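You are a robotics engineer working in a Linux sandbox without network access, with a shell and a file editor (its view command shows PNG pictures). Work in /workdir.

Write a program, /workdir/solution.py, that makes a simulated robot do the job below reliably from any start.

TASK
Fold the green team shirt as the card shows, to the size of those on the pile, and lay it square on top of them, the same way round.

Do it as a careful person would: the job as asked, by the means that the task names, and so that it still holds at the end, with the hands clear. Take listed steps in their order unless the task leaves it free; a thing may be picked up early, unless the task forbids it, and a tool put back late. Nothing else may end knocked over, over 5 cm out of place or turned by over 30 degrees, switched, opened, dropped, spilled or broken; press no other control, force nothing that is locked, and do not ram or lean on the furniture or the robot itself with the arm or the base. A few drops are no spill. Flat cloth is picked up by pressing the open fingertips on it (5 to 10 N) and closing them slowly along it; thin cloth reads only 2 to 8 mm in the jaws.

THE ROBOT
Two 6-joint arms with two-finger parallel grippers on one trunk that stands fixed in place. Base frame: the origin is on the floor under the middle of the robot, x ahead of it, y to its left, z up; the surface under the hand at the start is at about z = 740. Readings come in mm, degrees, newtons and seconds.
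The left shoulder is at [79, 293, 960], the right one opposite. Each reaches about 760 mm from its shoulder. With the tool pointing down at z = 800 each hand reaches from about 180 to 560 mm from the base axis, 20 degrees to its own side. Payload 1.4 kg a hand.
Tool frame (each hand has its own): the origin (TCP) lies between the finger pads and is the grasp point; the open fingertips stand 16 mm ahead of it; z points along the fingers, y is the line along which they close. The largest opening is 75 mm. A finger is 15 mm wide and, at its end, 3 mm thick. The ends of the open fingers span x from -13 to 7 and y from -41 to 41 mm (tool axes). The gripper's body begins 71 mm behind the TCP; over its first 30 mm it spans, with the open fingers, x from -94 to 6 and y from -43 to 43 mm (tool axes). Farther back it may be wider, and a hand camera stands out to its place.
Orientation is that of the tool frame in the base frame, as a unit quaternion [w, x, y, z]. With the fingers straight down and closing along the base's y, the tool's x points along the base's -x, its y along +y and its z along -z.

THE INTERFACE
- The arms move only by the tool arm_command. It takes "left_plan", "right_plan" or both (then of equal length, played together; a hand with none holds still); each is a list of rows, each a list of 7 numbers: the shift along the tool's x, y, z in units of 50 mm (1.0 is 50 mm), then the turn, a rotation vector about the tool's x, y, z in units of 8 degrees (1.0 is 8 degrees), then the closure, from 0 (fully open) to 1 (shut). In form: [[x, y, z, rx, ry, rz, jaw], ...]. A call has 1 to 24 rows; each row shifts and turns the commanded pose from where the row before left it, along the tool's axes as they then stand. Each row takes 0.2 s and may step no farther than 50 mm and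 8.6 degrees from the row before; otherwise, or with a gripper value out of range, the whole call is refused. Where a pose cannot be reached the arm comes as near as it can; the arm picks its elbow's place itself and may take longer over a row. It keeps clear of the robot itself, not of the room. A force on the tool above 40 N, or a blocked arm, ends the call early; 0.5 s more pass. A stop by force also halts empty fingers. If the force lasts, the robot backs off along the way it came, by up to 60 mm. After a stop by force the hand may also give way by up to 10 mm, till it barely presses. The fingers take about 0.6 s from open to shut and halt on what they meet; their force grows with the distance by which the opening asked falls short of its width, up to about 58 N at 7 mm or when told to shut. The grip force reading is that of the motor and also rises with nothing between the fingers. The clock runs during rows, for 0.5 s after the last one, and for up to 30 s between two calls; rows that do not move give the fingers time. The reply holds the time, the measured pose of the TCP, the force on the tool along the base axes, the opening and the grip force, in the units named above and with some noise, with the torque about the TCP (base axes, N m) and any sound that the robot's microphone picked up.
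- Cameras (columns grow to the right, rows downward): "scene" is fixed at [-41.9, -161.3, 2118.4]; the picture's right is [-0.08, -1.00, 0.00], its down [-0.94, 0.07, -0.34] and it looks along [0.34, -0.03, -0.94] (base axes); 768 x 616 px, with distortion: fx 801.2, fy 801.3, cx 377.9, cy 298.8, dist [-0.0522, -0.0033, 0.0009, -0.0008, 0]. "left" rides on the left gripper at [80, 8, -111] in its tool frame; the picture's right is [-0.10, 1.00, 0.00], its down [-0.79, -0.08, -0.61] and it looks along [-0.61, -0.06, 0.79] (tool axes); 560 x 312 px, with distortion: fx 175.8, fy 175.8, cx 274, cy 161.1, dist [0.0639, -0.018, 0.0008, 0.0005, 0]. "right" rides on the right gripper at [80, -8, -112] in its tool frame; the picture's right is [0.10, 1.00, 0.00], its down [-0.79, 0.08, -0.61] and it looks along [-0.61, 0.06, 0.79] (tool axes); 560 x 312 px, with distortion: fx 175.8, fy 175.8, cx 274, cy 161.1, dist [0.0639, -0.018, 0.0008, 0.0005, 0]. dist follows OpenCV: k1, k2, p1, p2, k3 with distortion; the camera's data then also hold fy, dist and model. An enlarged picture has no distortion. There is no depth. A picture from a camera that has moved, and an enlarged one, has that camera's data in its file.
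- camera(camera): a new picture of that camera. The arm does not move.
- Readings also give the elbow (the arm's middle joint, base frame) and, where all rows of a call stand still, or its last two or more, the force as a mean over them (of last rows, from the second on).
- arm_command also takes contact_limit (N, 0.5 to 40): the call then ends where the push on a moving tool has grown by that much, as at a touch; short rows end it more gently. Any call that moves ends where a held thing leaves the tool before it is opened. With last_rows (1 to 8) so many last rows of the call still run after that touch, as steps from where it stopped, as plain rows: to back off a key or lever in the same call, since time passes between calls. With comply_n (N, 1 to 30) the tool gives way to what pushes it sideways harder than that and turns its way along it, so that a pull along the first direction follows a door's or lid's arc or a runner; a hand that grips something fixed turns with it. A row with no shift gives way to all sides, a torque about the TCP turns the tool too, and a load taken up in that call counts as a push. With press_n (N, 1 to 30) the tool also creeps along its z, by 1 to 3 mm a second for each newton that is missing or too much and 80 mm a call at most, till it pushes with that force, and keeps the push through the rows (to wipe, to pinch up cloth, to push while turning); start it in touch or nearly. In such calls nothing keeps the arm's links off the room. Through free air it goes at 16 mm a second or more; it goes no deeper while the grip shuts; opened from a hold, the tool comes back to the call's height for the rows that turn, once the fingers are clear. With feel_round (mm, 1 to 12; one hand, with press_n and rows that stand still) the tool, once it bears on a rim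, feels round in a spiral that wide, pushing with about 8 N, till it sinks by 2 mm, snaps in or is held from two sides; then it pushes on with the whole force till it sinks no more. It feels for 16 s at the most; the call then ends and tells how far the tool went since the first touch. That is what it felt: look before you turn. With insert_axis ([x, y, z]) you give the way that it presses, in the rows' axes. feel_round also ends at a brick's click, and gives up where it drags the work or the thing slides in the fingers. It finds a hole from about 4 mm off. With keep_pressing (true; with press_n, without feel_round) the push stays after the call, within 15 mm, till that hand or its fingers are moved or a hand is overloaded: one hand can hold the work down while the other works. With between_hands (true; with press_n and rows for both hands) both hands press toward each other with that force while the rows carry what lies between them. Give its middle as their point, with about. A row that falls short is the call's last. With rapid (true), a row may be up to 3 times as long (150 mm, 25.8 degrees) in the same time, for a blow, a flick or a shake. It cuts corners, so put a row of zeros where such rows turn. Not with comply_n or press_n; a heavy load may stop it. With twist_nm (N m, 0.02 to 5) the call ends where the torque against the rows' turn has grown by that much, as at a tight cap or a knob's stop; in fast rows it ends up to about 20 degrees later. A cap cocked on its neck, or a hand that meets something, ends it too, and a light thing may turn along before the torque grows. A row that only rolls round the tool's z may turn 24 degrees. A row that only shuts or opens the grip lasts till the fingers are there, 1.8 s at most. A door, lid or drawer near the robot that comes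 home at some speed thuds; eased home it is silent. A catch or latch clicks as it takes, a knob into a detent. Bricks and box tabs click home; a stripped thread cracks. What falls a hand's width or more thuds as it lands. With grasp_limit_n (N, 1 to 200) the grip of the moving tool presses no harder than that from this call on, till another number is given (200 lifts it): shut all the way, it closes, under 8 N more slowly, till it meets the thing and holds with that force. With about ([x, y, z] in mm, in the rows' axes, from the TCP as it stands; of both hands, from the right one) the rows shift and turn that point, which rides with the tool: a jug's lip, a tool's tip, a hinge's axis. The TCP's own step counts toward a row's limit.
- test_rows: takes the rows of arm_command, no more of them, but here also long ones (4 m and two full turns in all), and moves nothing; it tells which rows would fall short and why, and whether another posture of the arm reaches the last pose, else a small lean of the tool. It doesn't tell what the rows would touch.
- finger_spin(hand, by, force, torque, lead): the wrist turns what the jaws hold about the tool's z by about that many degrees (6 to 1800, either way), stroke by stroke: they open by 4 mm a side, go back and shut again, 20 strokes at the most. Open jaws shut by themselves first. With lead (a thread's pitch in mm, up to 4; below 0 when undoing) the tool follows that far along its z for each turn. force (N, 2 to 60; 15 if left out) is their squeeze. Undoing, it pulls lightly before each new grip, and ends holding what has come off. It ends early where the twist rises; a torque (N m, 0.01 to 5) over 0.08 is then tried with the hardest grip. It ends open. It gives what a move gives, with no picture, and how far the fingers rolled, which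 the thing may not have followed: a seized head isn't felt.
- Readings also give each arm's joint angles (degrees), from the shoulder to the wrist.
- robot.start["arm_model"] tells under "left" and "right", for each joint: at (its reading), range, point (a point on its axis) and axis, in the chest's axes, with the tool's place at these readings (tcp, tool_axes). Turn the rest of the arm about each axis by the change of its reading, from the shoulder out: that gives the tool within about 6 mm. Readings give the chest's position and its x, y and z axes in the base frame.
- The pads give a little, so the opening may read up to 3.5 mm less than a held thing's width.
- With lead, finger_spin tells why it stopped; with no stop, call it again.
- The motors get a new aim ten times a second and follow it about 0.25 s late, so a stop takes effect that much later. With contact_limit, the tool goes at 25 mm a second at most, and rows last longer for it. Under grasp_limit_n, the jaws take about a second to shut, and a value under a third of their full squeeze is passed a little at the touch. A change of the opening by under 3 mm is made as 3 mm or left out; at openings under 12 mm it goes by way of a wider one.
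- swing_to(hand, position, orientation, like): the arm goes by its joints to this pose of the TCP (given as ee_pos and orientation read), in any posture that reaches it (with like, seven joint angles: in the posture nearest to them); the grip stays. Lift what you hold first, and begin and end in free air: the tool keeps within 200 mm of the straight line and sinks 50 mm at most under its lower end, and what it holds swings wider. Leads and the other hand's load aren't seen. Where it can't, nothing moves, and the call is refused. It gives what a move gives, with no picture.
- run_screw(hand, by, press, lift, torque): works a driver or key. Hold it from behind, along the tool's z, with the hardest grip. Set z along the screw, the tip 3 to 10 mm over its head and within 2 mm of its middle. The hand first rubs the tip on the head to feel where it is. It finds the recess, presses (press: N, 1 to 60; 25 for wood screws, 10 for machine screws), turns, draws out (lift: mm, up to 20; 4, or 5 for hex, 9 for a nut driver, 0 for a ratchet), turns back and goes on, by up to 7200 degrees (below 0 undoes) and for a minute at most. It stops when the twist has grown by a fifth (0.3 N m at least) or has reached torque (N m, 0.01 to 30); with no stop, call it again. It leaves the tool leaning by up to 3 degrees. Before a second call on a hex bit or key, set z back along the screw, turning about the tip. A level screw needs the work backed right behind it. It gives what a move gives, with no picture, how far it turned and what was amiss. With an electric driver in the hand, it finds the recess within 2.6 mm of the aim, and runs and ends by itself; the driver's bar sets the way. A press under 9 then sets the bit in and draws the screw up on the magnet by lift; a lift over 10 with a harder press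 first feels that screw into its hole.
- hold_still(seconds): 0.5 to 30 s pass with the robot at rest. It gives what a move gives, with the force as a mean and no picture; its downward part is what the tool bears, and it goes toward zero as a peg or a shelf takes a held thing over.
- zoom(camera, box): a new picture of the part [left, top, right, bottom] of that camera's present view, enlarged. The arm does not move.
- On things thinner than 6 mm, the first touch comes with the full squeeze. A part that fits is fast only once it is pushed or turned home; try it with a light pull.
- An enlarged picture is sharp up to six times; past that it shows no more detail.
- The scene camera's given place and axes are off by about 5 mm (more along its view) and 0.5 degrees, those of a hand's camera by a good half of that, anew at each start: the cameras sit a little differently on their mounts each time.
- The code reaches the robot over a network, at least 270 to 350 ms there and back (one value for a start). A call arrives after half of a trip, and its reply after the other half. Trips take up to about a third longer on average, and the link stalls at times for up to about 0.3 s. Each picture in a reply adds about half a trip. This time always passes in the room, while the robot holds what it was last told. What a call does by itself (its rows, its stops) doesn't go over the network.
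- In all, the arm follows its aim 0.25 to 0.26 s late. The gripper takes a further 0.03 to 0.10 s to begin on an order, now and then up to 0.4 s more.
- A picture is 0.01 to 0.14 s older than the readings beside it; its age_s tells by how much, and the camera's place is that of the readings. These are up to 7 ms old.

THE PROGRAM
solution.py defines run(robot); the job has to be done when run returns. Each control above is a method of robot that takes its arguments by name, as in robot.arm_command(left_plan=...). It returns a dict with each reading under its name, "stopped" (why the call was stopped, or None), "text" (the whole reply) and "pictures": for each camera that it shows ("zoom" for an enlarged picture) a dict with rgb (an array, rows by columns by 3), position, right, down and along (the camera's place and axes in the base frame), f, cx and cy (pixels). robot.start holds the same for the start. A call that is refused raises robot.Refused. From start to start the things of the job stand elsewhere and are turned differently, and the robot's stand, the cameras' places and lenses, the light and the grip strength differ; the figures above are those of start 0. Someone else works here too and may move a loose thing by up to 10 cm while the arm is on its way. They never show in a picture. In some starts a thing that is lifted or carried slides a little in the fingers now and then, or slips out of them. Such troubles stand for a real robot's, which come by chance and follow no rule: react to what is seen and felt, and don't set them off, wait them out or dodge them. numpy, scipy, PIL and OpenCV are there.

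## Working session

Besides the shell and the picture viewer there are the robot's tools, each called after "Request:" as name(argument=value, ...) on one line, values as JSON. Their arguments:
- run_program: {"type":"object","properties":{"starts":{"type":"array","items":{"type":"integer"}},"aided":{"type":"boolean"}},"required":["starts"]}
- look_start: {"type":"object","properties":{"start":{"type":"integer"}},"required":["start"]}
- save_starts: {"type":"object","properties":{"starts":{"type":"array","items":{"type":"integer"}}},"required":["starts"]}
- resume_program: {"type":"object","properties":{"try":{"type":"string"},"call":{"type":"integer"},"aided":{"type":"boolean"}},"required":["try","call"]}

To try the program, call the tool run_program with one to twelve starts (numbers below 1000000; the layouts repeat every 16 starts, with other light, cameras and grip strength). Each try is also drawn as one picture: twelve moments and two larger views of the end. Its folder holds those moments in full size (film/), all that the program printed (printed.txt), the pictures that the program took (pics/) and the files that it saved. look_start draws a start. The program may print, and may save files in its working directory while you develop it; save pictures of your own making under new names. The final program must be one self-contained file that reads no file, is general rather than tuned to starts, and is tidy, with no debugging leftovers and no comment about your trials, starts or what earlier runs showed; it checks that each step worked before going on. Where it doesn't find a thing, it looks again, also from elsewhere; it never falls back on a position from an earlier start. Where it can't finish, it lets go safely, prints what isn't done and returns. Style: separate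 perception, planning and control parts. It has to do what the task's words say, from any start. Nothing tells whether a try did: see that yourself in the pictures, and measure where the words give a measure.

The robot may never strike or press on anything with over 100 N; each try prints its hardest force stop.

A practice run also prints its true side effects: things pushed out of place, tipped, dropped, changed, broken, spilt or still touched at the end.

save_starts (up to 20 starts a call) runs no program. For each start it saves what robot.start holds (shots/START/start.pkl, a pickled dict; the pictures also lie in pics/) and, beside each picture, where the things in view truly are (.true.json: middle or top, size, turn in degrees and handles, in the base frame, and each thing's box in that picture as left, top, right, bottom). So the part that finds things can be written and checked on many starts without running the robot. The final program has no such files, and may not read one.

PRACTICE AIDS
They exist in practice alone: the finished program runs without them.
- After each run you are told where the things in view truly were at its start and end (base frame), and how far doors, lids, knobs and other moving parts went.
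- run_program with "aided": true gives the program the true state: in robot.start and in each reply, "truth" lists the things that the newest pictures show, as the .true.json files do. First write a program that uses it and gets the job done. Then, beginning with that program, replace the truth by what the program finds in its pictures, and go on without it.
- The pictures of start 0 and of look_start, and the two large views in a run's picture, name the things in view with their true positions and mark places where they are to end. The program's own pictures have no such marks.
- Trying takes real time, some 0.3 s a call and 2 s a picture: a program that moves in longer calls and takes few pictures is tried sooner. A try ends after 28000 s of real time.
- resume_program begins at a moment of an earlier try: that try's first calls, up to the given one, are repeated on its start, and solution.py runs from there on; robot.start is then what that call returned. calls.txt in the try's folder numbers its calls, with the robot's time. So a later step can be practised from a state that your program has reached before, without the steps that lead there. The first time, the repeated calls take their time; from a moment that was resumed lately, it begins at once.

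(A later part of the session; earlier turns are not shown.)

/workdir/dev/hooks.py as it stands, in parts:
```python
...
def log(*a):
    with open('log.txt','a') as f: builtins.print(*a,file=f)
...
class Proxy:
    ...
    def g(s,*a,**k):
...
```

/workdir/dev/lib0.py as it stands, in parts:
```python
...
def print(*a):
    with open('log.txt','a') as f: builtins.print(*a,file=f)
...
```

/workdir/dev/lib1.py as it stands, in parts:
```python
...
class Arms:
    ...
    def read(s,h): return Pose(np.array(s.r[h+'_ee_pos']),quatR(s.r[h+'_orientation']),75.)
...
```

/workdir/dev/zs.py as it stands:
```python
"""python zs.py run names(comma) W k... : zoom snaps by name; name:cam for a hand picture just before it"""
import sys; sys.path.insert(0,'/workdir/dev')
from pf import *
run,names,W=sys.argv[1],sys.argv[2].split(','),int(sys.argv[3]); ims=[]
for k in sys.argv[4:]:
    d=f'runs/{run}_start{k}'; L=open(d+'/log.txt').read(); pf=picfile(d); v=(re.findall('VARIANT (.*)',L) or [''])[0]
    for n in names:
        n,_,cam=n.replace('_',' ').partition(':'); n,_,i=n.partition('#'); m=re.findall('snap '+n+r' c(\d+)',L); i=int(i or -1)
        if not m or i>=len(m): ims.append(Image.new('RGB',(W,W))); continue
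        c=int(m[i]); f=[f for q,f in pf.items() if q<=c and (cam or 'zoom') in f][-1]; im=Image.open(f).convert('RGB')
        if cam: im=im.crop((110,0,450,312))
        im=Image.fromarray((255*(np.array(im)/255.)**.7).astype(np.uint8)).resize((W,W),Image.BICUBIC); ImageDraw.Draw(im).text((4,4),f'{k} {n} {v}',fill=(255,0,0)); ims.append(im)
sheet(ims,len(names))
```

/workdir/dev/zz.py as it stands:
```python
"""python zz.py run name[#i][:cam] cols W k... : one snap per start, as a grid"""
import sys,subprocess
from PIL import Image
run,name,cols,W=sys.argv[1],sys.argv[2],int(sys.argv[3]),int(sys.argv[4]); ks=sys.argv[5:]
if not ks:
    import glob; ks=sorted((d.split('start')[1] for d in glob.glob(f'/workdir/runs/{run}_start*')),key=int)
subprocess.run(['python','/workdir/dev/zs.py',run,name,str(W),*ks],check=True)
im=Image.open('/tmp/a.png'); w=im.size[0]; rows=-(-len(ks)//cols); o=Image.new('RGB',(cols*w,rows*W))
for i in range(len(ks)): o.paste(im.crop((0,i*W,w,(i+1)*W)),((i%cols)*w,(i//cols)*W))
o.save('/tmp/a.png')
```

Request:
run_program(starts=[368,369,370,371,372,375,377,379,380,381,382,383], aided=true)

```text
start 368: the program ran to its end; ended at 282 s after 153 calls; force stops 0; side effects: none; picture: runs/027_start368/film.png
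truly, at the start (base frame, mm): green team shirt middle [499.0, 65.0, 742.0], its own corners (two of the hem, then the upper outer ends) [[241.0, -119.0, 742.0], [238.0, 246.0, 743.0], [624.0, 340.0, 743.0], [628.0, -208.0, 743.0]], the middle of its top edge [723.0, 67.0, 742.0], 100% lying open; folded team shirt middle [334.0, -324.0, 792.0], turned -103.0 degrees; folded team shirt middle [335.0, -340.0, 771.0], turned -102.0 degrees; folded team shirt middle [342.0, -333.0, 750.0], turned -104.0 degrees
truly, at the end (base frame, mm): green team shirt middle [328.0, -326.0, 813.0], its own corners (two of the hem, then the upper outer ends) [[440.0, -310.0, 816.0], [429.0, -386.0, 817.0], [371.0, -289.0, 816.0], [349.0, -366.0, 811.0]], the middle of its top edge [438.0, -342.0, 808.0], 27% lying open; folded team shirt middle [335.0, -323.0, 792.0], turned -101.0 degrees; folded team shirt middle [336.0, -338.0, 771.0], turned -100.0 degrees; folded team shirt middle [343.0, -333.0, 750.0], turned -103.0 degrees
The shirt lies folded on the pile.

start 369: the program ran to its end; ended at 280 s after 147 calls; force stops 0; side effects: none; picture: runs/027_start369/film.png
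truly, at the start (base frame, mm): green team shirt middle [518.0, 131.0, 742.0], its own corners (two of the hem, then the upper outer ends) [[255.0, -47.0, 742.0], [261.0, 318.0, 743.0], [649.0, 403.0, 743.0], [640.0, -146.0, 743.0]], the middle of its top edge [742.0, 127.0, 742.0], 100% lying open; folded team shirt middle [454.0, -311.0, 792.0], turned -87.0 degrees; folded team shirt middle [461.0, -314.0, 771.0], turned -86.0 degrees; folded team shirt middle [465.0, -310.0, 750.0], turned -88.0 degrees
truly, at the end (base frame, mm): green team shirt middle [430.0, -301.0, 813.0], its own corners (two of the hem, then the upper outer ends) [[537.0, -256.0, 812.0], [557.0, -330.0, 812.0], [434.0, -283.0, 818.0], [423.0, -318.0, 807.0]], the middle of its top edge [543.0, -284.0, 811.0], 29% lying open; folded team shirt middle [445.0, -300.0, 792.0], turned -85.0 degrees; folded team shirt middle [451.0, -302.0, 771.0], turned -84.0 degrees; folded team shirt middle [457.0, -297.0, 750.0], turned -87.0 degrees
The shirt lies folded on the pile.

start 370: the program ran to its end; ended at 297 s after 156 calls; force stops 0; side effects: none; picture: runs/027_start370/film.png
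truly, at the start (base frame, mm): green team shirt middle [453.0, -38.0, 742.0], its own corners (two of the hem, then the upper outer ends) [[177.0, -195.0, 742.0], [212.0, 169.0, 743.0], [606.0, 223.0, 743.0], [553.0, -323.0, 743.0]], the middle of its top edge [676.0, -59.0, 742.0], 100% lying open; folded team shirt middle [411.0, -517.0, 792.0], turned -69.0 degrees; folded team shirt middle [417.0, -522.0, 771.0], turned -68.0 degrees; folded team shirt middle [420.0, -512.0, 750.0], turned -70.0 degrees
truly, at the end (base frame, mm): green team shirt middle [424.0, -516.0, 812.0], its own corners (two of the hem, then the upper outer ends) [[521.0, -435.0, 808.0], [557.0, -497.0, 803.0], [428.0, -483.0, 813.0], [449.0, -543.0, 812.0]], the middle of its top edge [523.0, -473.0, 809.0], 28% lying open
The shirt lies folded on the pile.

start 371: the program ran to its end; ended at 282 s after 149 calls; force stops 0; side effects: none; picture: runs/027_start371/film.png
truly, at the start (base frame, mm): green team shirt middle [498.0, 71.0, 742.0], its own corners (two of the hem, then the upper outer ends) [[249.0, -126.0, 742.0], [228.0, 238.0, 743.0], [609.0, 352.0, 743.0], [641.0, -196.0, 743.0]], the middle of its top edge [722.0, 84.0, 742.0], 100% lying open; folded team shirt middle [461.0, -420.0, 792.0], turned -102.0 degrees; folded team shirt middle [462.0, -435.0, 771.0], turned -101.0 degrees; folded team shirt middle [469.0, -429.0, 750.0], turned -104.0 degrees
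truly, at the end (base frame, mm): green team shirt middle [453.0, -403.0, 813.0], its own corners (two of the hem, then the upper outer ends) [[573.0, -388.0, 817.0], [564.0, -447.0, 818.0], [462.0, -382.0, 812.0], [464.0, -438.0, 811.0]], the middle of its top edge [556.0, -421.0, 828.0], 28% lying open; folded team shirt middle [460.0, -405.0, 792.0], turned -100.0 degrees; folded team shirt middle [461.0, -420.0, 771.0], turned -99.0 degrees; folded team shirt middle [468.0, -416.0, 750.0], turned -102.0 degrees
The shirt lies folded on the pile.

start 372: the program ran to its end; ended at 299 s after 156 calls; force stops 0; side effects: none; picture: runs/027_start372/film.png
truly, at the start (base frame, mm): green team shirt middle [478.0, 63.0, 742.0], its own corners (two of the hem, then the upper outer ends) [[261.0, -169.0, 742.0], [186.0, 188.0, 743.0], [545.0, 358.0, 743.0], [659.0, -180.0, 743.0]], the middle of its top edge [697.0, 109.0, 742.0], 100% lying open; folded team shirt middle [355.0, -439.0, 792.0], turned -119.0 degrees; folded team shirt middle [354.0, -442.0, 771.0], turned -118.0 degrees; folded team shirt middle [362.0, -440.0, 750.0], turned -121.0 degrees
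truly, at the end (base frame, mm): green team shirt middle [339.0, -426.0, 813.0], its own corners (two of the hem, then the upper outer ends) [[454.0, -445.0, 812.0], [417.0, -516.0, 812.0], [365.0, -409.0, 811.0], [340.0, -466.0, 811.0]], the middle of its top edge [442.0, -482.0, 814.0], 29% lying open; folded team shirt middle [352.0, -434.0, 792.0], turned -117.0 degrees; folded team shirt middle [351.0, -438.0, 771.0], turned -116.0 degrees; folded team shirt middle [359.0, -434.0, 750.0], turned -119.0 degrees
The shirt lies folded on the pile.

start 375: the program ran to its end; ended at 290 s after 157 calls; force stops 0; side effects: none; picture: runs/027_start375/film.png
truly, at the start (base frame, mm): green team shirt middle [459.0, 166.0, 742.0], its own corners (two of the hem, then the upper outer ends) [[170.0, 34.0, 742.0], [237.0, 392.0, 743.0], [634.0, 412.0, 743.0], [533.0, -128.0, 743.0]], the middle of its top edge [679.0, 124.0, 742.0], 100% lying open; folded team shirt middle [320.0, -271.0, 792.0], turned -101.0 degrees; folded team shirt middle [321.0, -286.0, 771.0], turned -100.0 degrees; folded team shirt middle [327.0, -280.0, 750.0], turned -103.0 degrees
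truly, at the end (base frame, mm): green team shirt middle [315.0, -280.0, 813.0], its own corners (two of the hem, then the upper outer ends) [[439.0, -271.0, 812.0], [422.0, -353.0, 814.0], [336.0, -243.0, 816.0], [325.0, -333.0, 812.0]], the middle of its top edge [429.0, -305.0, 812.0], 28% lying open; folded team shirt middle [324.0, -269.0, 792.0], turned -101.0 degrees; folded team shirt middle [325.0, -284.0, 771.0], turned -100.0 degrees; folded team shirt middle [332.0, -280.0, 750.0], turned -102.0 degrees
The shirt lies folded on the pile.

start 377: the program ran to its end; ended at 316 s after 159 calls; force stops 0; side effects: none; picture: runs/027_start377/film.png
truly, at the start (base frame, mm): green team shirt middle [540.0, 155.0, 742.0], its own corners (two of the hem, then the upper outer ends) [[249.0, 27.0, 742.0], [321.0, 385.0, 743.0], [718.0, 400.0, 743.0], [611.0, -139.0, 743.0]], the middle of its top edge [759.0, 112.0, 742.0], 100% lying open; folded team shirt middle [418.0, -345.0, 792.0], turned -89.0 degrees; folded team shirt middle [424.0, -350.0, 771.0], turned -88.0 degrees; folded team shirt middle [426.0, -346.0, 750.0], turned -91.0 degrees
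truly, at the end (base frame, mm): green team shirt middle [458.0, -334.0, 811.0], its own corners (two of the hem, then the upper outer ends) [[556.0, -284.0, 772.0], [557.0, -347.0, 788.0], [453.0, -285.0, 814.0], [480.0, -356.0, 809.0]], the middle of its top edge [556.0, -343.0, 805.0], 24% lying open; folded team shirt middle [415.0, -337.0, 792.0], turned -88.0 degrees; folded team shirt middle [422.0, -340.0, 771.0], turned -87.0 degrees; folded team shirt middle [425.0, -336.0, 750.0], turned -89.0 degrees
Not done: the shirt lies 47 mm and 4 degrees off the pile

start 379: the program ran to its end; ended at 349 s after 176 calls; force stops 0; side effects: none; picture: runs/027_start379/film.png
truly, at the start (base frame, mm): green team shirt middle [460.0, -67.0, 742.0], its own corners (two of the hem, then the upper outer ends) [[199.0, -248.0, 742.0], [201.0, 117.0, 743.0], [588.0, 207.0, 743.0], [585.0, -342.0, 743.0]], the middle of its top edge [684.0, -68.0, 742.0], 100% lying open; folded team shirt middle [393.0, -559.0, 792.0], turned -62.0 degrees; folded team shirt middle [399.0, -564.0, 771.0], turned -61.0 degrees; folded team shirt middle [401.0, -556.0, 750.0], turned -64.0 degrees
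truly, at the end (base frame, mm): green team shirt middle [484.0, -521.0, 805.0], its own corners (two of the hem, then the upper outer ends) [[543.0, -456.0, 745.0], [563.0, -523.0, 747.0], [489.0, -497.0, 812.0], [500.0, -555.0, 810.0]], the middle of its top edge [557.0, -502.0, 748.0], 21% lying open
Not done: the shirt lies 25 mm and 2 degrees off the pile

start 380: the program ran to its end; ended at 291 s after 159 calls; force stops 0; side effects: none; picture: runs/027_start380/film.png
truly, at the start (base frame, mm): green team shirt middle [532.0, 19.0, 742.0], its own corners (two of the hem, then the upper outer ends) [[275.0, -167.0, 742.0], [269.0, 197.0, 743.0], [654.0, 296.0, 743.0], [663.0, -253.0, 743.0]], the middle of its top edge [756.0, 23.0, 742.0], 100% lying open; folded team shirt middle [331.0, -337.0, 792.0], turned -92.0 degrees; folded team shirt middle [333.0, -344.0, 771.0], turned -91.0 degrees; folded team shirt middle [339.0, -340.0, 750.0], turned -93.0 degrees
truly, at the end (base frame, mm): green team shirt middle [321.0, -338.0, 814.0], its own corners (two of the hem, then the upper outer ends) [[449.0, -300.0, 811.0], [425.0, -374.0, 822.0], [317.0, -320.0, 811.0], [330.0, -368.0, 807.0]], the middle of its top edge [437.0, -333.0, 813.0], 27% lying open; folded team shirt middle [331.0, -336.0, 792.0], turned -90.0 degrees; folded team shirt middle [335.0, -342.0, 771.0], turned -89.0 degrees; folded team shirt middle [339.0, -339.0, 750.0], turned -92.0 degrees
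The shirt lies folded on the pile.

start 381: the program ran to its end; ended at 299 s after 161 calls; force stops 0; side effects: none; picture: runs/027_start381/film.png
truly, at the start (base frame, mm): green team shirt middle [489.0, 52.0, 742.0], its own corners (two of the hem, then the upper outer ends) [[249.0, -156.0, 742.0], [212.0, 207.0, 743.0], [587.0, 338.0, 743.0], [643.0, -208.0, 743.0]], the middle of its top edge [712.0, 75.0, 742.0], 100% lying open; folded team shirt middle [319.0, -358.0, 792.0], turned -103.0 degrees; folded team shirt middle [320.0, -373.0, 771.0], turned -102.0 degrees; folded team shirt middle [327.0, -366.0, 750.0], turned -105.0 degrees; folding card middle [630.0, -499.0, 873.0], turned -89.0 degrees
truly, at the end (base frame, mm): green team shirt middle [329.0, -345.0, 814.0], its own corners (two of the hem, then the upper outer ends) [[435.0, -344.0, 812.0], [410.0, -396.0, 819.0], [356.0, -327.0, 812.0], [331.0, -383.0, 810.0]], the middle of its top edge [437.0, -370.0, 817.0], 26% lying open; folded team shirt middle [322.0, -352.0, 792.0], turned -102.0 degrees; folded team shirt middle [323.0, -368.0, 771.0], turned -101.0 degrees; folded team shirt middle [330.0, -362.0, 750.0], turned -103.0 degrees
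The shirt lies folded on the pile.

start 382: the program ran to its end; ended at 286 s after 151 calls; force stops 0; side effects: none; picture: runs/027_start382/film.png
truly, at the start (base frame, mm): green team shirt middle [530.0, 167.0, 742.0], its own corners (two of the hem, then the upper outer ends) [[302.0, -53.0, 742.0], [245.0, 307.0, 743.0], [613.0, 458.0, 743.0], [698.0, -84.0, 743.0]], the middle of its top edge [751.0, 202.0, 742.0], 100% lying open; folded team shirt middle [439.0, -268.0, 792.0], turned -96.0 degrees; folded team shirt middle [441.0, -279.0, 771.0], turned -95.0 degrees; folded team shirt middle [447.0, -275.0, 750.0], turned -97.0 degrees
truly, at the end (base frame, mm): green team shirt middle [424.0, -268.0, 813.0], its own corners (two of the hem, then the upper outer ends) [[528.0, -264.0, 814.0], [542.0, -310.0, 815.0], [442.0, -225.0, 816.0], [419.0, -313.0, 812.0]], the middle of its top edge [541.0, -281.0, 821.0], 27% lying open; folded team shirt middle [430.0, -262.0, 792.0], turned -94.0 degrees; folded team shirt middle [432.0, -271.0, 771.0], turned -93.0 degrees; folded team shirt middle [438.0, -268.0, 750.0], turned -96.0 degrees
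The shirt lies folded on the pile.

start 383: the program ran to its end; ended at 297 s after 157 calls; force stops 0; side effects: none; picture: runs/027_start383/film.png
truly, at the start (base frame, mm): green team shirt middle [461.0, 25.0, 742.0], its own corners (two of the hem, then the upper outer ends) [[203.0, -160.0, 742.0], [199.0, 205.0, 743.0], [585.0, 301.0, 743.0], [591.0, -248.0, 743.0]], the middle of its top edge [685.0, 27.0, 742.0], 100% lying open; folded team shirt middle [361.0, -452.0, 792.0], turned -79.0 degrees; folded team shirt middle [367.0, -453.0, 771.0], turned -78.0 degrees; folded team shirt middle [372.0, -446.0, 750.0], turned -81.0 degrees
truly, at the end (base frame, mm): green team shirt middle [375.0, -440.0, 813.0], its own corners (two of the hem, then the upper outer ends) [[478.0, -388.0, 809.0], [504.0, -434.0, 793.0], [385.0, -391.0, 819.0], [418.0, -489.0, 812.0]], the middle of its top edge [476.0, -407.0, 812.0], 25% lying open; folded team shirt middle [358.0, -444.0, 792.0], turned -79.0 degrees
The shirt lies folded on the pile.
```

```bash
cd /workdir; cat > dev/t2.py <<'E'
import sys,re,glob
for d in sorted(glob.glob(f'/workdir/runs/{sys.argv[1]}_*'),key=lambda d:int(d.split('start')[1])):
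    L=open(d+'/log.txt').read(); g=lambda p,i=0:(re.findall(p,L) or ['-'])[i]
    ops=re.findall(r'op=([\d.]+)\n.*op=([\d.]+)\n  peeled',L)
    print(d.split('start')[1],g('VARIANT (.*)'),'packet',g(r'find_packet.*size (\[.*?\])',-1),'ops',*['/'.join(o) for o in ops],'hang',g(r'HANG c\d+ (\[.*?\])'),'edges',len(re.findall('take_edge',L)),'drags',len(re.findall('drag x',L)))
    print('   ',g(r'print at (.*? top \d+)',0))
    if len(re.findall('print at',L))>1: print('    end ',g(r'print at .*? (true .*? top \d+)',-1))
E
python dev/t2.py 027; python dev/zz.py 027 seen 4 420
```

```text
368 - packet [240.9 213.9] ops 6.7/6.7 6.7/6.7 hang [-7.4 -6.6  3.2] edges 2 drags 2
    [-1.1 -6. ] 4.7 true [[-105,-114,15],[103,-101,17],[93,109,12],[-120,90,18],[105,2,7]] top 36
    end  true [[-104,-113,13],[105,-103,16],[94,108,13],[-118,90,19],[105,1,6]] top 36
369 - packet [243.8 218.5] ops 6.9/7.2 6.9/7.2 hang [-7.1 -8.5  3.2] edges 2 drags 2
    [-14.5  -4.2] 4.4 true [[-121,107,6],[-116,-110,16],[115,-90,5],[106,100,7],[98,10,9]] top 35
    end  true [[-121,107,8],[-115,-111,14],[115,-92,4],[105,100,6],[99,7,9]] top 33
370 - packet [233.7 212.3] ops 7.7/7.0 7.7/7.0 hang [-30.   -4.2  -5.1] edges 2 drags 2
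    [  0.7 -12. ] 3.3 true [[-100,96,15],[-91,-105,26],[133,-85,3],[128,96,3],[116,-3,7]] top 42
    end  true [[-100,95,19],[-92,-106,23],[133,-88,2],[128,95,2],[115,-4,7]] top 41
371 - packet [239.6 221.1] ops 7.5/6.6 7.5/6.6 hang [-14.1  -3.3   3.2] edges 2 drags 2
    [-3.4 -1.3] 3.6 true [[-106,-106,13],[107,-98,11],[113,96,3],[-107,110,19],[96,3,24]] top 33
    end  true [[-107,-107,12],[104,-105,8],[112,94,2],[-109,107,11],[97,1,26]] top 32
372 - packet [243.  214.7] ops 7.0/6.7 7.0/6.7 hang [-1.5 -7.3  0.3] edges 2 drags 2
    [-12.1   0.1] -1.6 true [[-126,-107,19],[87,-104,19],[108,94,8],[-113,120,18],[101,0,13]] top 34
    end  true [[-124,-108,18],[87,-106,20],[109,94,7],[-113,118,21],[102,-2,12]] top 34
375 - packet [240.4 205. ] ops 8.0/6.8 8.0/6.8 hang [-8.   1.3 -9.7] edges 2 drags 2
    [ -9.1 -11.1] -2.8 true [[-118,-105,14],[109,-115,-2],[119,84,5],[-105,100,17],[111,-15,11]] top 36
    end  true [[-116,-108,12],[111,-114,-4],[117,85,5],[-107,97,19],[110,-15,10]] top 35
377 - packet [221.9 204. ] ops 4.2/7.0 10.6/9.3 10.2/9.3 hang [-30.   -4.5   4.3] edges 3 drags 2
    [46.5 -1.4] 3.9 true [[-48,99,18],[-46,-115,6],[154,-88,0],[141,101,-40],[142,-13,4]] top 45
    end  true [[-52,97,19],[-47,-114,2],[151,-90,0],[139,103,-40],[141,-11,3]] top 42
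379 - packet [219.1 205.5] ops 10.4/8.2 10.4/8.2 hang [-30.   -3.9   0.2] edges 3 drags 3
    [25.3 10.6] -2.0 true [[11,116,23],[-4,-82,22],[142,-99,-27],[161,95,-61],[153,-10,-48]] top 61
    end  true [[-3,106,9],[-18,-88,27],[138,-99,-39],[164,97,-60],[153,-13,-54]] top 40
380 - packet [238.3 216.9] ops 6.2/7.7 6.2/7.7 hang [-13.3   2.1  -2.3] edges 2 drags 2
    [-3.5  5. ] -0.0 true [[-120,-105,13],[96,-101,14],[101,103,20],[-108,111,16],[105,6,14]] top 33
    end  true [[-121,-104,12],[95,-101,13],[103,100,22],[-106,113,16],[106,3,11]] top 33
381 - packet [239.4 212.3] ops 5.9/7.7 5.9/7.7 hang [-26.7   7.8   4. ] edges 3 drags 2
    [9.9 7.4] -2.0 true [[-83,-99,25],[113,-87,12],[128,100,11],[-93,116,7],[115,8,16]] top 45
    end  true [[-87,-101,19],[114,-89,11],[129,98,10],[-95,113,7],[116,6,15]] top 36
382 - packet [247.3 205. ] ops 6.4/6.7 6.4/6.7 hang [ -9.1   3.1 -12.2] edges 2 drags 2
    [-2.6 -6.6] 0.0 true [[-106,-106,3],[118,-97,2],[121,69,6],[-106,101,15],[112,-8,23]] top 37
    end  true [[-108,-104,3],[115,-101,1],[123,68,6],[-103,102,17],[112,-11,19]] top 36
383 - packet [233.4 200.6] ops 8.2/7.4 8.2/7.4 hang [-30.   -4.2   5.4] edges 2 drags 2
    [7.8 3.1] 5.7 true [[-98,89,16],[-77,-103,17],[140,-73,-3],[134,95,6],[126,15,13]] top 36
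    end  true [[-97,86,16],[-78,-106,17],[139,-74,-4],[131,98,1],[123,14,10]] top 36
```

View /tmp/a.png

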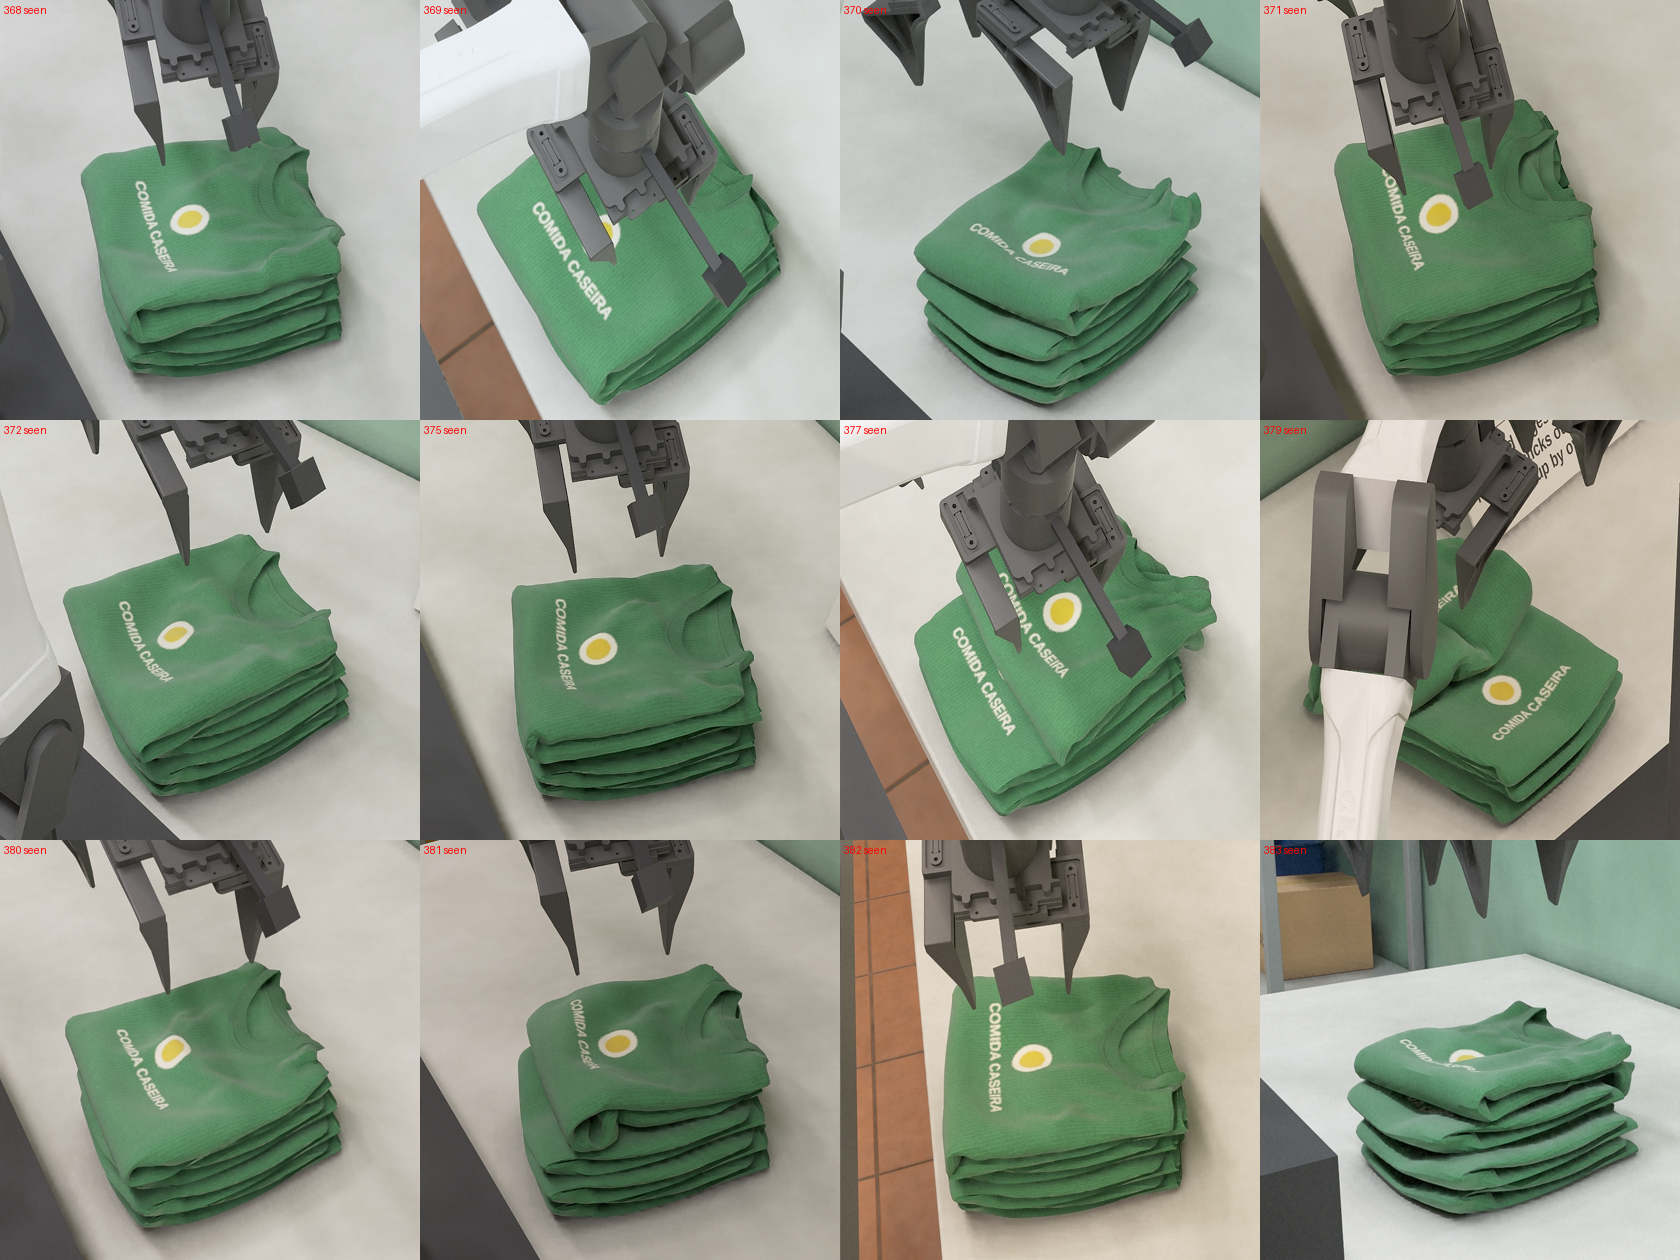

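```bash
cd /workdir; for k in 377 379 381 383; do echo == $k; awk '/^fold_hem/{f=1} f' runs/027_start$k/log.txt | grep -E "snap hem|^find_packet|true own|n=14 |peeled|cover|HANG|n=7 " | sed -e 's/t=[0-9.]* rt=[0-9]*//' -e 's/cpu [0-9.]*//' | cut -c1-230 | head -26; done
```

```text
== 377
    true own [[99,-29,5],[104,35,7],[12,-53,9],[29,23,9],[126,-3,2]] top 46 corners [[-113,-102,21],[101,-102,8],[121,93,5],[-101,96,20],[126,-3,2]] top 46
  snap hem free c90 own [[99,-29,5],[104,35,7],[12,-53,9],[29,23,9],[126,-3,2]] top 46 corners [[-113,-102,21],[101,-102,8],[121,93,5],[-101,96,20],[126,-3,2]] top 46
  c94  left n=7 room=24 at=[425. 111. 835.] [-123.   12.   -1.] err=[-1.1  4.  -4.1] F=[-4.5, 3.3, -1.0] op=74.9
find_packet c94-98  -> x 429, y 113, turned 159.6 size [244.7 206. ] doubt 1.6
    true own [[94,-26,5],[96,35,6],[8,-55,7],[23,21,9],[119,1,2]] top 46 corners [[108,96,4],[-112,88,19],[-113,-109,21],[100,-99,5],[119,1,2]] top 46
  c105  right n=14 room=9 at=[ 401. -294.  893.] [-73. -39.   0.] err=[-0.9  0.1  2.1] F=[-3.8, 1.7, 0.9] op=74.9
  c105  left n=14 room=17 at=[299. 480. 980.] [20. 10.  0.] err=[-1.2  0.3 -0.1] F=[-0.2, 0.1, -0.5] op=74.9
  c108  right n=7 room=39 at=[ 343. -131.  893.] [-74. -40.  -0.] err=[-2.3 -0.4 -1.5] F=[0.0, 1.6, -3.8] op=74.9
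find_packet c112-116  -> x 429, y 113, turned 159.9 size [245.2 205.7] doubt 1.6
    true own [[94,-27,5],[96,35,6],[8,-55,7],[23,20,9],[119,0,2]] top 46 corners [[108,95,4],[-112,88,19],[-114,-108,21],[99,-99,5],[119,0,2]] top 46
  c119  left n=14 room=20 at=[366. 218. 763.] [-111.   19.   10.] err=[ 30.9 -11.1  13.3] F=[3.1, -1.7, 6.0] op=4.5
  c119  right n=14 room=38 at=[309.  83. 766.] [69. 20. -8.] err=[29.3 18.  28.3] F=[2.9, -0.7, 8.6] op=7.7
  c120  left n=7 room=20 at=[426. 202. 843.] [-110.   20.    6.] err=[ 0.9 -0.5  0.7] F=[-4.2, 0.5, -1.1] op=4.2
  c120  right n=7 room=34 at=[368.  48. 837.] [70. 19. -5.] err=[-0.8  0.5 -5. ] F=[-0.6, 0.0, -0.9] op=7.0
  peeled c122 [[68,46,81],[69,-47,88],[80,55,18],[88,-22,32],[45,-49,38]] top 118
   cover 0.92
find_packet c123-127  -> x 410, y 121, turned 164.8 size [221.9 204. ] doubt 1.5
    true own [[101,-51,3],[107,33,12],[20,-58,8],[34,21,10],[84,39,2]] top 45 corners [[111,95,9],[-101,87,19],[-102,-112,20],[105,-93,9],[84,39,2]] top 45
  c130  left n=14 room=27 at=[346. 217. 762.] [-106.   19.   11.] err=[ 34.5 -10.8  14.4] F=[1.3, -0.9, 8.0] op=10.6
  c130  right n=14 room=38 at=[304.  77. 765.] [ 73.  20. -10.] err=[34.9 24.4 32.6] F=[2.1, 0.4, 7.9] op=9.3
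  c131  left n=7 room=27 at=[407. 204. 842.] [-105.   19.    5.] err=[-2.4 -1.9  0.1] F=[-6.1, -0.1, -0.2] op=10.6
  c131  right n=7 room=34 at=[369.  52. 840.] [74. 20. -5.] err=[ 2.5  4.6 -1.9] F=[-1.8, -0.3, -1.8] op=9.3
  peeled c133 [[82,46,85],[75,-41,89],[97,56,50],[98,-23,69],[53,-25,53]] top 125
   cover 0.09
   cover 0.01
  peeled c136 [[127,46,82],[122,-42,92],[134,53,43],[143,-23,65],[96,-27,56]] top 128
== 379
    true own [[122,-37,7],[65,27,33],[36,-9,19],[22,35,11],[130,-4,2]] top 61 corners [[-98,-109,14],[120,-107,8],[118,100,10],[-99,104,12],[130,-4,2]] top 61
  snap hem free c97 own [[122,-37,7],[65,27,33],[36,-9,19],[22,35,11],[130,-4,2]] top 61 corners [[-98,-109,14],[120,-107,8],[118,100,10],[-99,104,12],[130,-4,2]] top 61
  c101  left n=7 room=27 at=[426. 129. 835.] [64. 12.  1.] err=[-3.3 -3.6 -3.7] F=[4.2, -2.8, -2.2] op=75.0
find_packet c101-105  -> x 432, y 122, turned -176.5 size [233.  204.2] doubt 1.9
    true own [[102,-26,5],[43,32,31],[17,0,15],[0,42,10],[109,6,2]] top 60 corners [[97,-97,8],[94,108,10],[-123,107,11],[-118,-100,12],[109,6,2]] top 60
  c116  right n=7 room=3 at=[ 373. -224.  892.] [ 60. -28.  -0.] err=[-0.5 -0.1 -3. ] F=[0.9, 1.1, -1.2] op=74.8
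  c117  left n=14 room=8 at=[362. -80. 971.] [-82.  18.   0.] err=[1.1 1.3 0.8] F=[-10.0, 10.0, -6.1] op=75.0
  c117  right n=14 room=4 at=[ 388. -286.  968.] [98. 18.  1.] err=[-1.6 -0.5 -2.2] F=[2.4, -1.0, 0.3] op=74.8
find_packet c120-124  -> x 433, y 122, turned -176.4 size [233.5 204.3] doubt 1.8
    true own [[102,-26,5],[44,32,31],[18,0,15],[1,42,10],[110,6,2]] top 60 corners [[98,-97,8],[95,108,10],[-122,107,11],[-118,-100,12],[110,6,2]] top 60
  c127  left n=14 room=35 at=[331. 191. 763.] [-86.  19.   8.] err=[29.5 -7.2 13.2] F=[2.4, 0.2, 5.8] op=7.8
  c127  right n=14 room=40 at=[339.  42. 760.] [93. 20. -8.] err=[26.2 18.3 19.4] F=[-1.9, -3.8, 7.3] op=4.1
find_packet c128-132  -> x 402, y 122, turned -169.6 size [219.1 205.5] doubt 1.6
    true own [[75,-26,5],[67,39,32],[21,-4,17],[6,40,9],[105,6,2]] top 60 corners [[99,-80,3],[95,101,14],[-114,112,14],[-111,-100,18],[105,6,2]] top 60
  c135  left n=14 room=27 at=[297. 180. 761.] [-79.  19.  10.] err=[32.7 -8.5 13. ] F=[1.1, 1.8, 6.0] op=10.5
  c135  right n=14 room=43 at=[326.  33. 760.] [100.  20. -10.] err=[31.7 26.4 23.7] F=[2.4, 0.2, 8.3] op=8.5
  c136  left n=7 room=30 at=[365. 198. 843.] [-80.  20.   6.] err=[-1.1 -1.4  0.9] F=[-3.5, -1.1, -0.8] op=10.4
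  c136  right n=7 room=32 at=[393.  41. 844.] [100.  20.  -6.] err=[-2.9  3.7  1.7] F=[-3.4, -3.3, -0.1] op=8.2
  peeled c138 [[88,34,97],[77,-35,124],[110,12,63],[104,-36,51],[70,-7,84]] top 134
   cover 0.11
   cover 0.01
  peeled c141 [[139,32,96],[124,-37,124],[154,13,56],[149,-35,47],[116,-8,84]] top 132
  HANG c141 [-30.   -3.9   0.2] true [[19,99,3],[13,-102,13],[95,-104,68],[94,104,75],[61,-10,84]] top 132
  c146  right n=7 room=9 at=[ 534. -122.  911.] [-82. -39.  -0.] err=[ 0.2 -0.2 -6.9] F=[13.6, -1.1, -0.2] op=0.0
  c153  right n=14 room=6 at=[ 378. -266.  898.] [ 58. -27.   0.] err=[-0.5 -0.6 -0.9] F=[2.9, 0.8, -0.2] op=75.0
  c153  left n=14 room=16 at=[300. 482. 979.] [20. 10.  0.] err=[ 0.1  2.  -1.4] F=[3.7, 2.3, 0.7] op=74.8
== 381
    true own [[96,-21,8],[85,43,7],[30,-19,14],[12,48,16],[123,4,2]] top 46 corners [[-113,113,17],[-121,-98,11],[113,-99,7],[114,110,6],[123,4,2]] top 46
  snap hem free c97 own [[96,-21,8],[85,43,7],[30,-19,14],[12,48,16],[123,4,2]] top 46 corners [[-113,113,17],[-121,-98,11],[113,-99,7],[114,110,6],[123,4,2]] top 46
  c101  left n=7 room=25 at=[428. 131. 836.] [68. 13.  0.] err=[-1.  -2.1 -3.2] F=[-1.6, 0.9, -3.3] op=74.8
find_packet c101-105  -> x 420, y 119, turned -175.2 size [244.8 210.6] doubt 2.1
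    true own [[100,-34,6],[84,28,6],[36,-29,11],[12,32,16],[127,-8,2]] top 47 corners [[116,-112,7],[116,98,6],[-110,97,20],[-117,-109,11],[127,-8,2]] top 47
  c115  right n=7 room=9 at=[ 352. -209.  890.] [ 78. -28.  -0.] err=[ 2.9  1.7 -4.6] F=[5.6, 4.1, -1.8] op=75.0
find_packet c119-123  -> x 420, y 119, turned -175.3 size [245.4 210.2] doubt 1.9
    true own [[100,-33,6],[84,28,6],[36,-29,11],[11,32,16],[126,-7,2]] top 47 corners [[116,-112,7],[116,98,6],[-111,96,20],[-117,-109,11],[126,-7,2]] top 47
  c126  left n=14 room=26 at=[314. 183. 763.] [-85.  20.   8.] err=[32.  -9.7 11.8] F=[1.6, 0.8, 5.9] op=4.4
  c126  right n=14 room=41 at=[326.  38. 763.] [94. 20. -9.] err=[28.7 20.  21.8] F=[2.6, 0.4, 5.6] op=8.1
find_packet c127-131  -> x 395, y 116, turned -175.1 size [239.4 212.3] doubt 1.7
    true own [[104,-37,4],[90,26,9],[39,-30,12],[17,33,16],[126,-4,2]] top 43 corners [[117,-104,6],[117,89,7],[-106,100,18],[-113,-111,11],[126,-4,2]] top 43
  c134  left n=14 room=20 at=[294. 180. 763.] [-85.  20.  11.] err=[ 39.8 -12.9  13.6] F=[2.4, 0.4, 6.6] op=7.3
  c134  right n=14 room=42 at=[304.  32. 763.] [ 94.  20. -10.] err=[32.2 24.1 25.2] F=[2.7, 0.4, 6.7] op=7.9
  c135  left n=7 room=22 at=[358. 194. 844.] [-85.  19.   5.] err=[ 1.1 -4.4  2. ] F=[-2.5, 0.2, 0.4] op=5.9
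  c135  right n=7 room=36 at=[372.  30. 844.] [94. 20. -6.] err=[1.  2.3 1.3] F=[-7.9, -6.3, -0.6] op=7.7
  peeled c137 [[65,41,84],[78,-24,102],[81,30,45],[94,-36,38],[55,4,90]] top 123
   cover 0.12
   cover 0.16
  peeled c140 [[110,43,82],[124,-23,99],[119,29,34],[115,-35,29],[102,5,89]] top 118
  HANG c140 [-26.7   7.8   4. ] true [[-5,113,17],[6,-100,18],[103,-89,63],[116,110,56],[76,13,89]] top 118
  c145  right n=7 room=19 at=[ 503. -154.  915.] [-95. -39.  -0.] err=[ 1.7 -1.3 -2.8] F=[0.3, 0.8, -0.7] op=0.0
  c154  right n=7 room=27 at=[ 316. -414.  903.] [ 77. -40.   0.] err=[ 0.5 -0.9  0.7] F=[0.0, -0.9, -2.0] op=75.0
== 383
    true own [[132,-30,4],[129,14,4],[47,-36,13],[56,58,10],[140,-7,2]] top 41 corners [[-92,100,8],[-88,-94,16],[128,-110,8],[126,103,10],[140,-7,2]] top 41
  snap hem free c97 own [[132,-30,4],[129,14,4],[47,-36,13],[56,58,10],[140,-7,2]] top 41 corners [[-92,100,8],[-88,-94,16],[128,-110,8],[126,103,10],[140,-7,2]] top 41
  c101  left n=7 room=24 at=[427. 132. 834.] [68. 12.  0.] err=[-2.  -0.5 -5.2] F=[-4.7, 1.7, -1.1] op=75.0
find_packet c101-105  -> x 429, y 132, turned 179.9 size [233.5 201.7] doubt 2.2
    true own [[93,-26,4],[86,16,4],[5,-32,12],[12,60,9],[99,-4,2]] top 43 corners [[86,-107,8],[87,101,3],[-134,99,10],[-127,-89,19],[99,-4,2]] top 43
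  c112  right n=14 room=13 at=[ 346. -500.  889.] [ 88. -39.   0.] err=[-0.3 -0.4 -1.5] F=[6.3, 0.1, -2.3] op=74.6
  c112  left n=14 room=22 at=[298. 479. 977.] [20. 10.  0.] err=[-2.5 -0.7 -2.7] F=[0.9, 0.7, 0.3] op=75.0
  c117  right n=7 room=12 at=[ 377. -232.  891.] [ 86. -40.   0.] err=[ 0.8 -1.  -3.4] F=[-0.8, 0.1, -1.6] op=74.6
  c118  left n=14 room=16 at=[343. -83. 968.] [-82.  18.   0.] err=[ 2.4 -1.3 -2.1] F=[-8.3, 9.9, -4.5] op=75.0
  c118  right n=14 room=12 at=[ 369. -285.  970.] [98. 18. -0.] err=[-0.8  0.7 -0.6] F=[1.0, 0.1, 0.7] op=74.6
find_packet c121-125  -> x 429, y 133, turned 179.9 size [233.4 200.6] doubt 2.4
    true own [[93,-25,4],[86,17,4],[5,-31,12],[12,61,9],[99,-3,2]] top 43 corners [[86,-106,8],[87,102,3],[-134,100,10],[-127,-88,19],[99,-3,2]] top 43
  c128  left n=14 room=34 at=[336. 205. 762.] [-90.  19.   9.] err=[36.  -9.8 12.4] F=[5.0, -1.6, 5.7] op=8.3
  c128  right n=14 room=38 at=[330.  59. 761.] [89. 20. -8.] err=[28.3 22.4 23.4] F=[3.3, 1.2, 5.9] op=7.5
  c129  left n=7 room=35 at=[399. 210. 840.] [-90.  20.   5.] err=[-2.1 -4.7 -2.4] F=[-4.5, -0.3, -0.3] op=8.2
  c129  right n=7 room=29 at=[399.  56. 843.] [90. 20. -5.] err=[-1.4  5.2  1.1] F=[-2.9, -2.4, -1.5] op=7.4
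  peeled c131 [[88,26,95],[84,-31,91],[110,31,52],[120,-61,67],[86,0,85]] top 129
   cover 0.23
   cover 0.01
  peeled c134 [[135,26,94],[132,-31,90],[159,33,48],[166,-61,60],[133,0,84]] top 126
  HANG c134 [-30.   -4.2   5.4] true [[17,95,7],[21,-98,7],[145,-81,15],[120,103,9],[86,5,84]] top 126
  c139  right n=7 room=23 at=[ 511. -121.  913.] [-83. -40.  -0.] err=[-0.6 -0.8 -5.1] F=[5.4, -0.2, -0.5] op=0.0
  c149  right n=7 room=13 at=[ 349. -396.  898.] [-92. -40.   1.] err=[-0.   0.4 -4.5] F=[1.1, -1.3, -1.7] op=74.9
```

```bash
cd /workdir; python dev/zz.py 027 "hem free" 4 420
```

```text
(no output)
```

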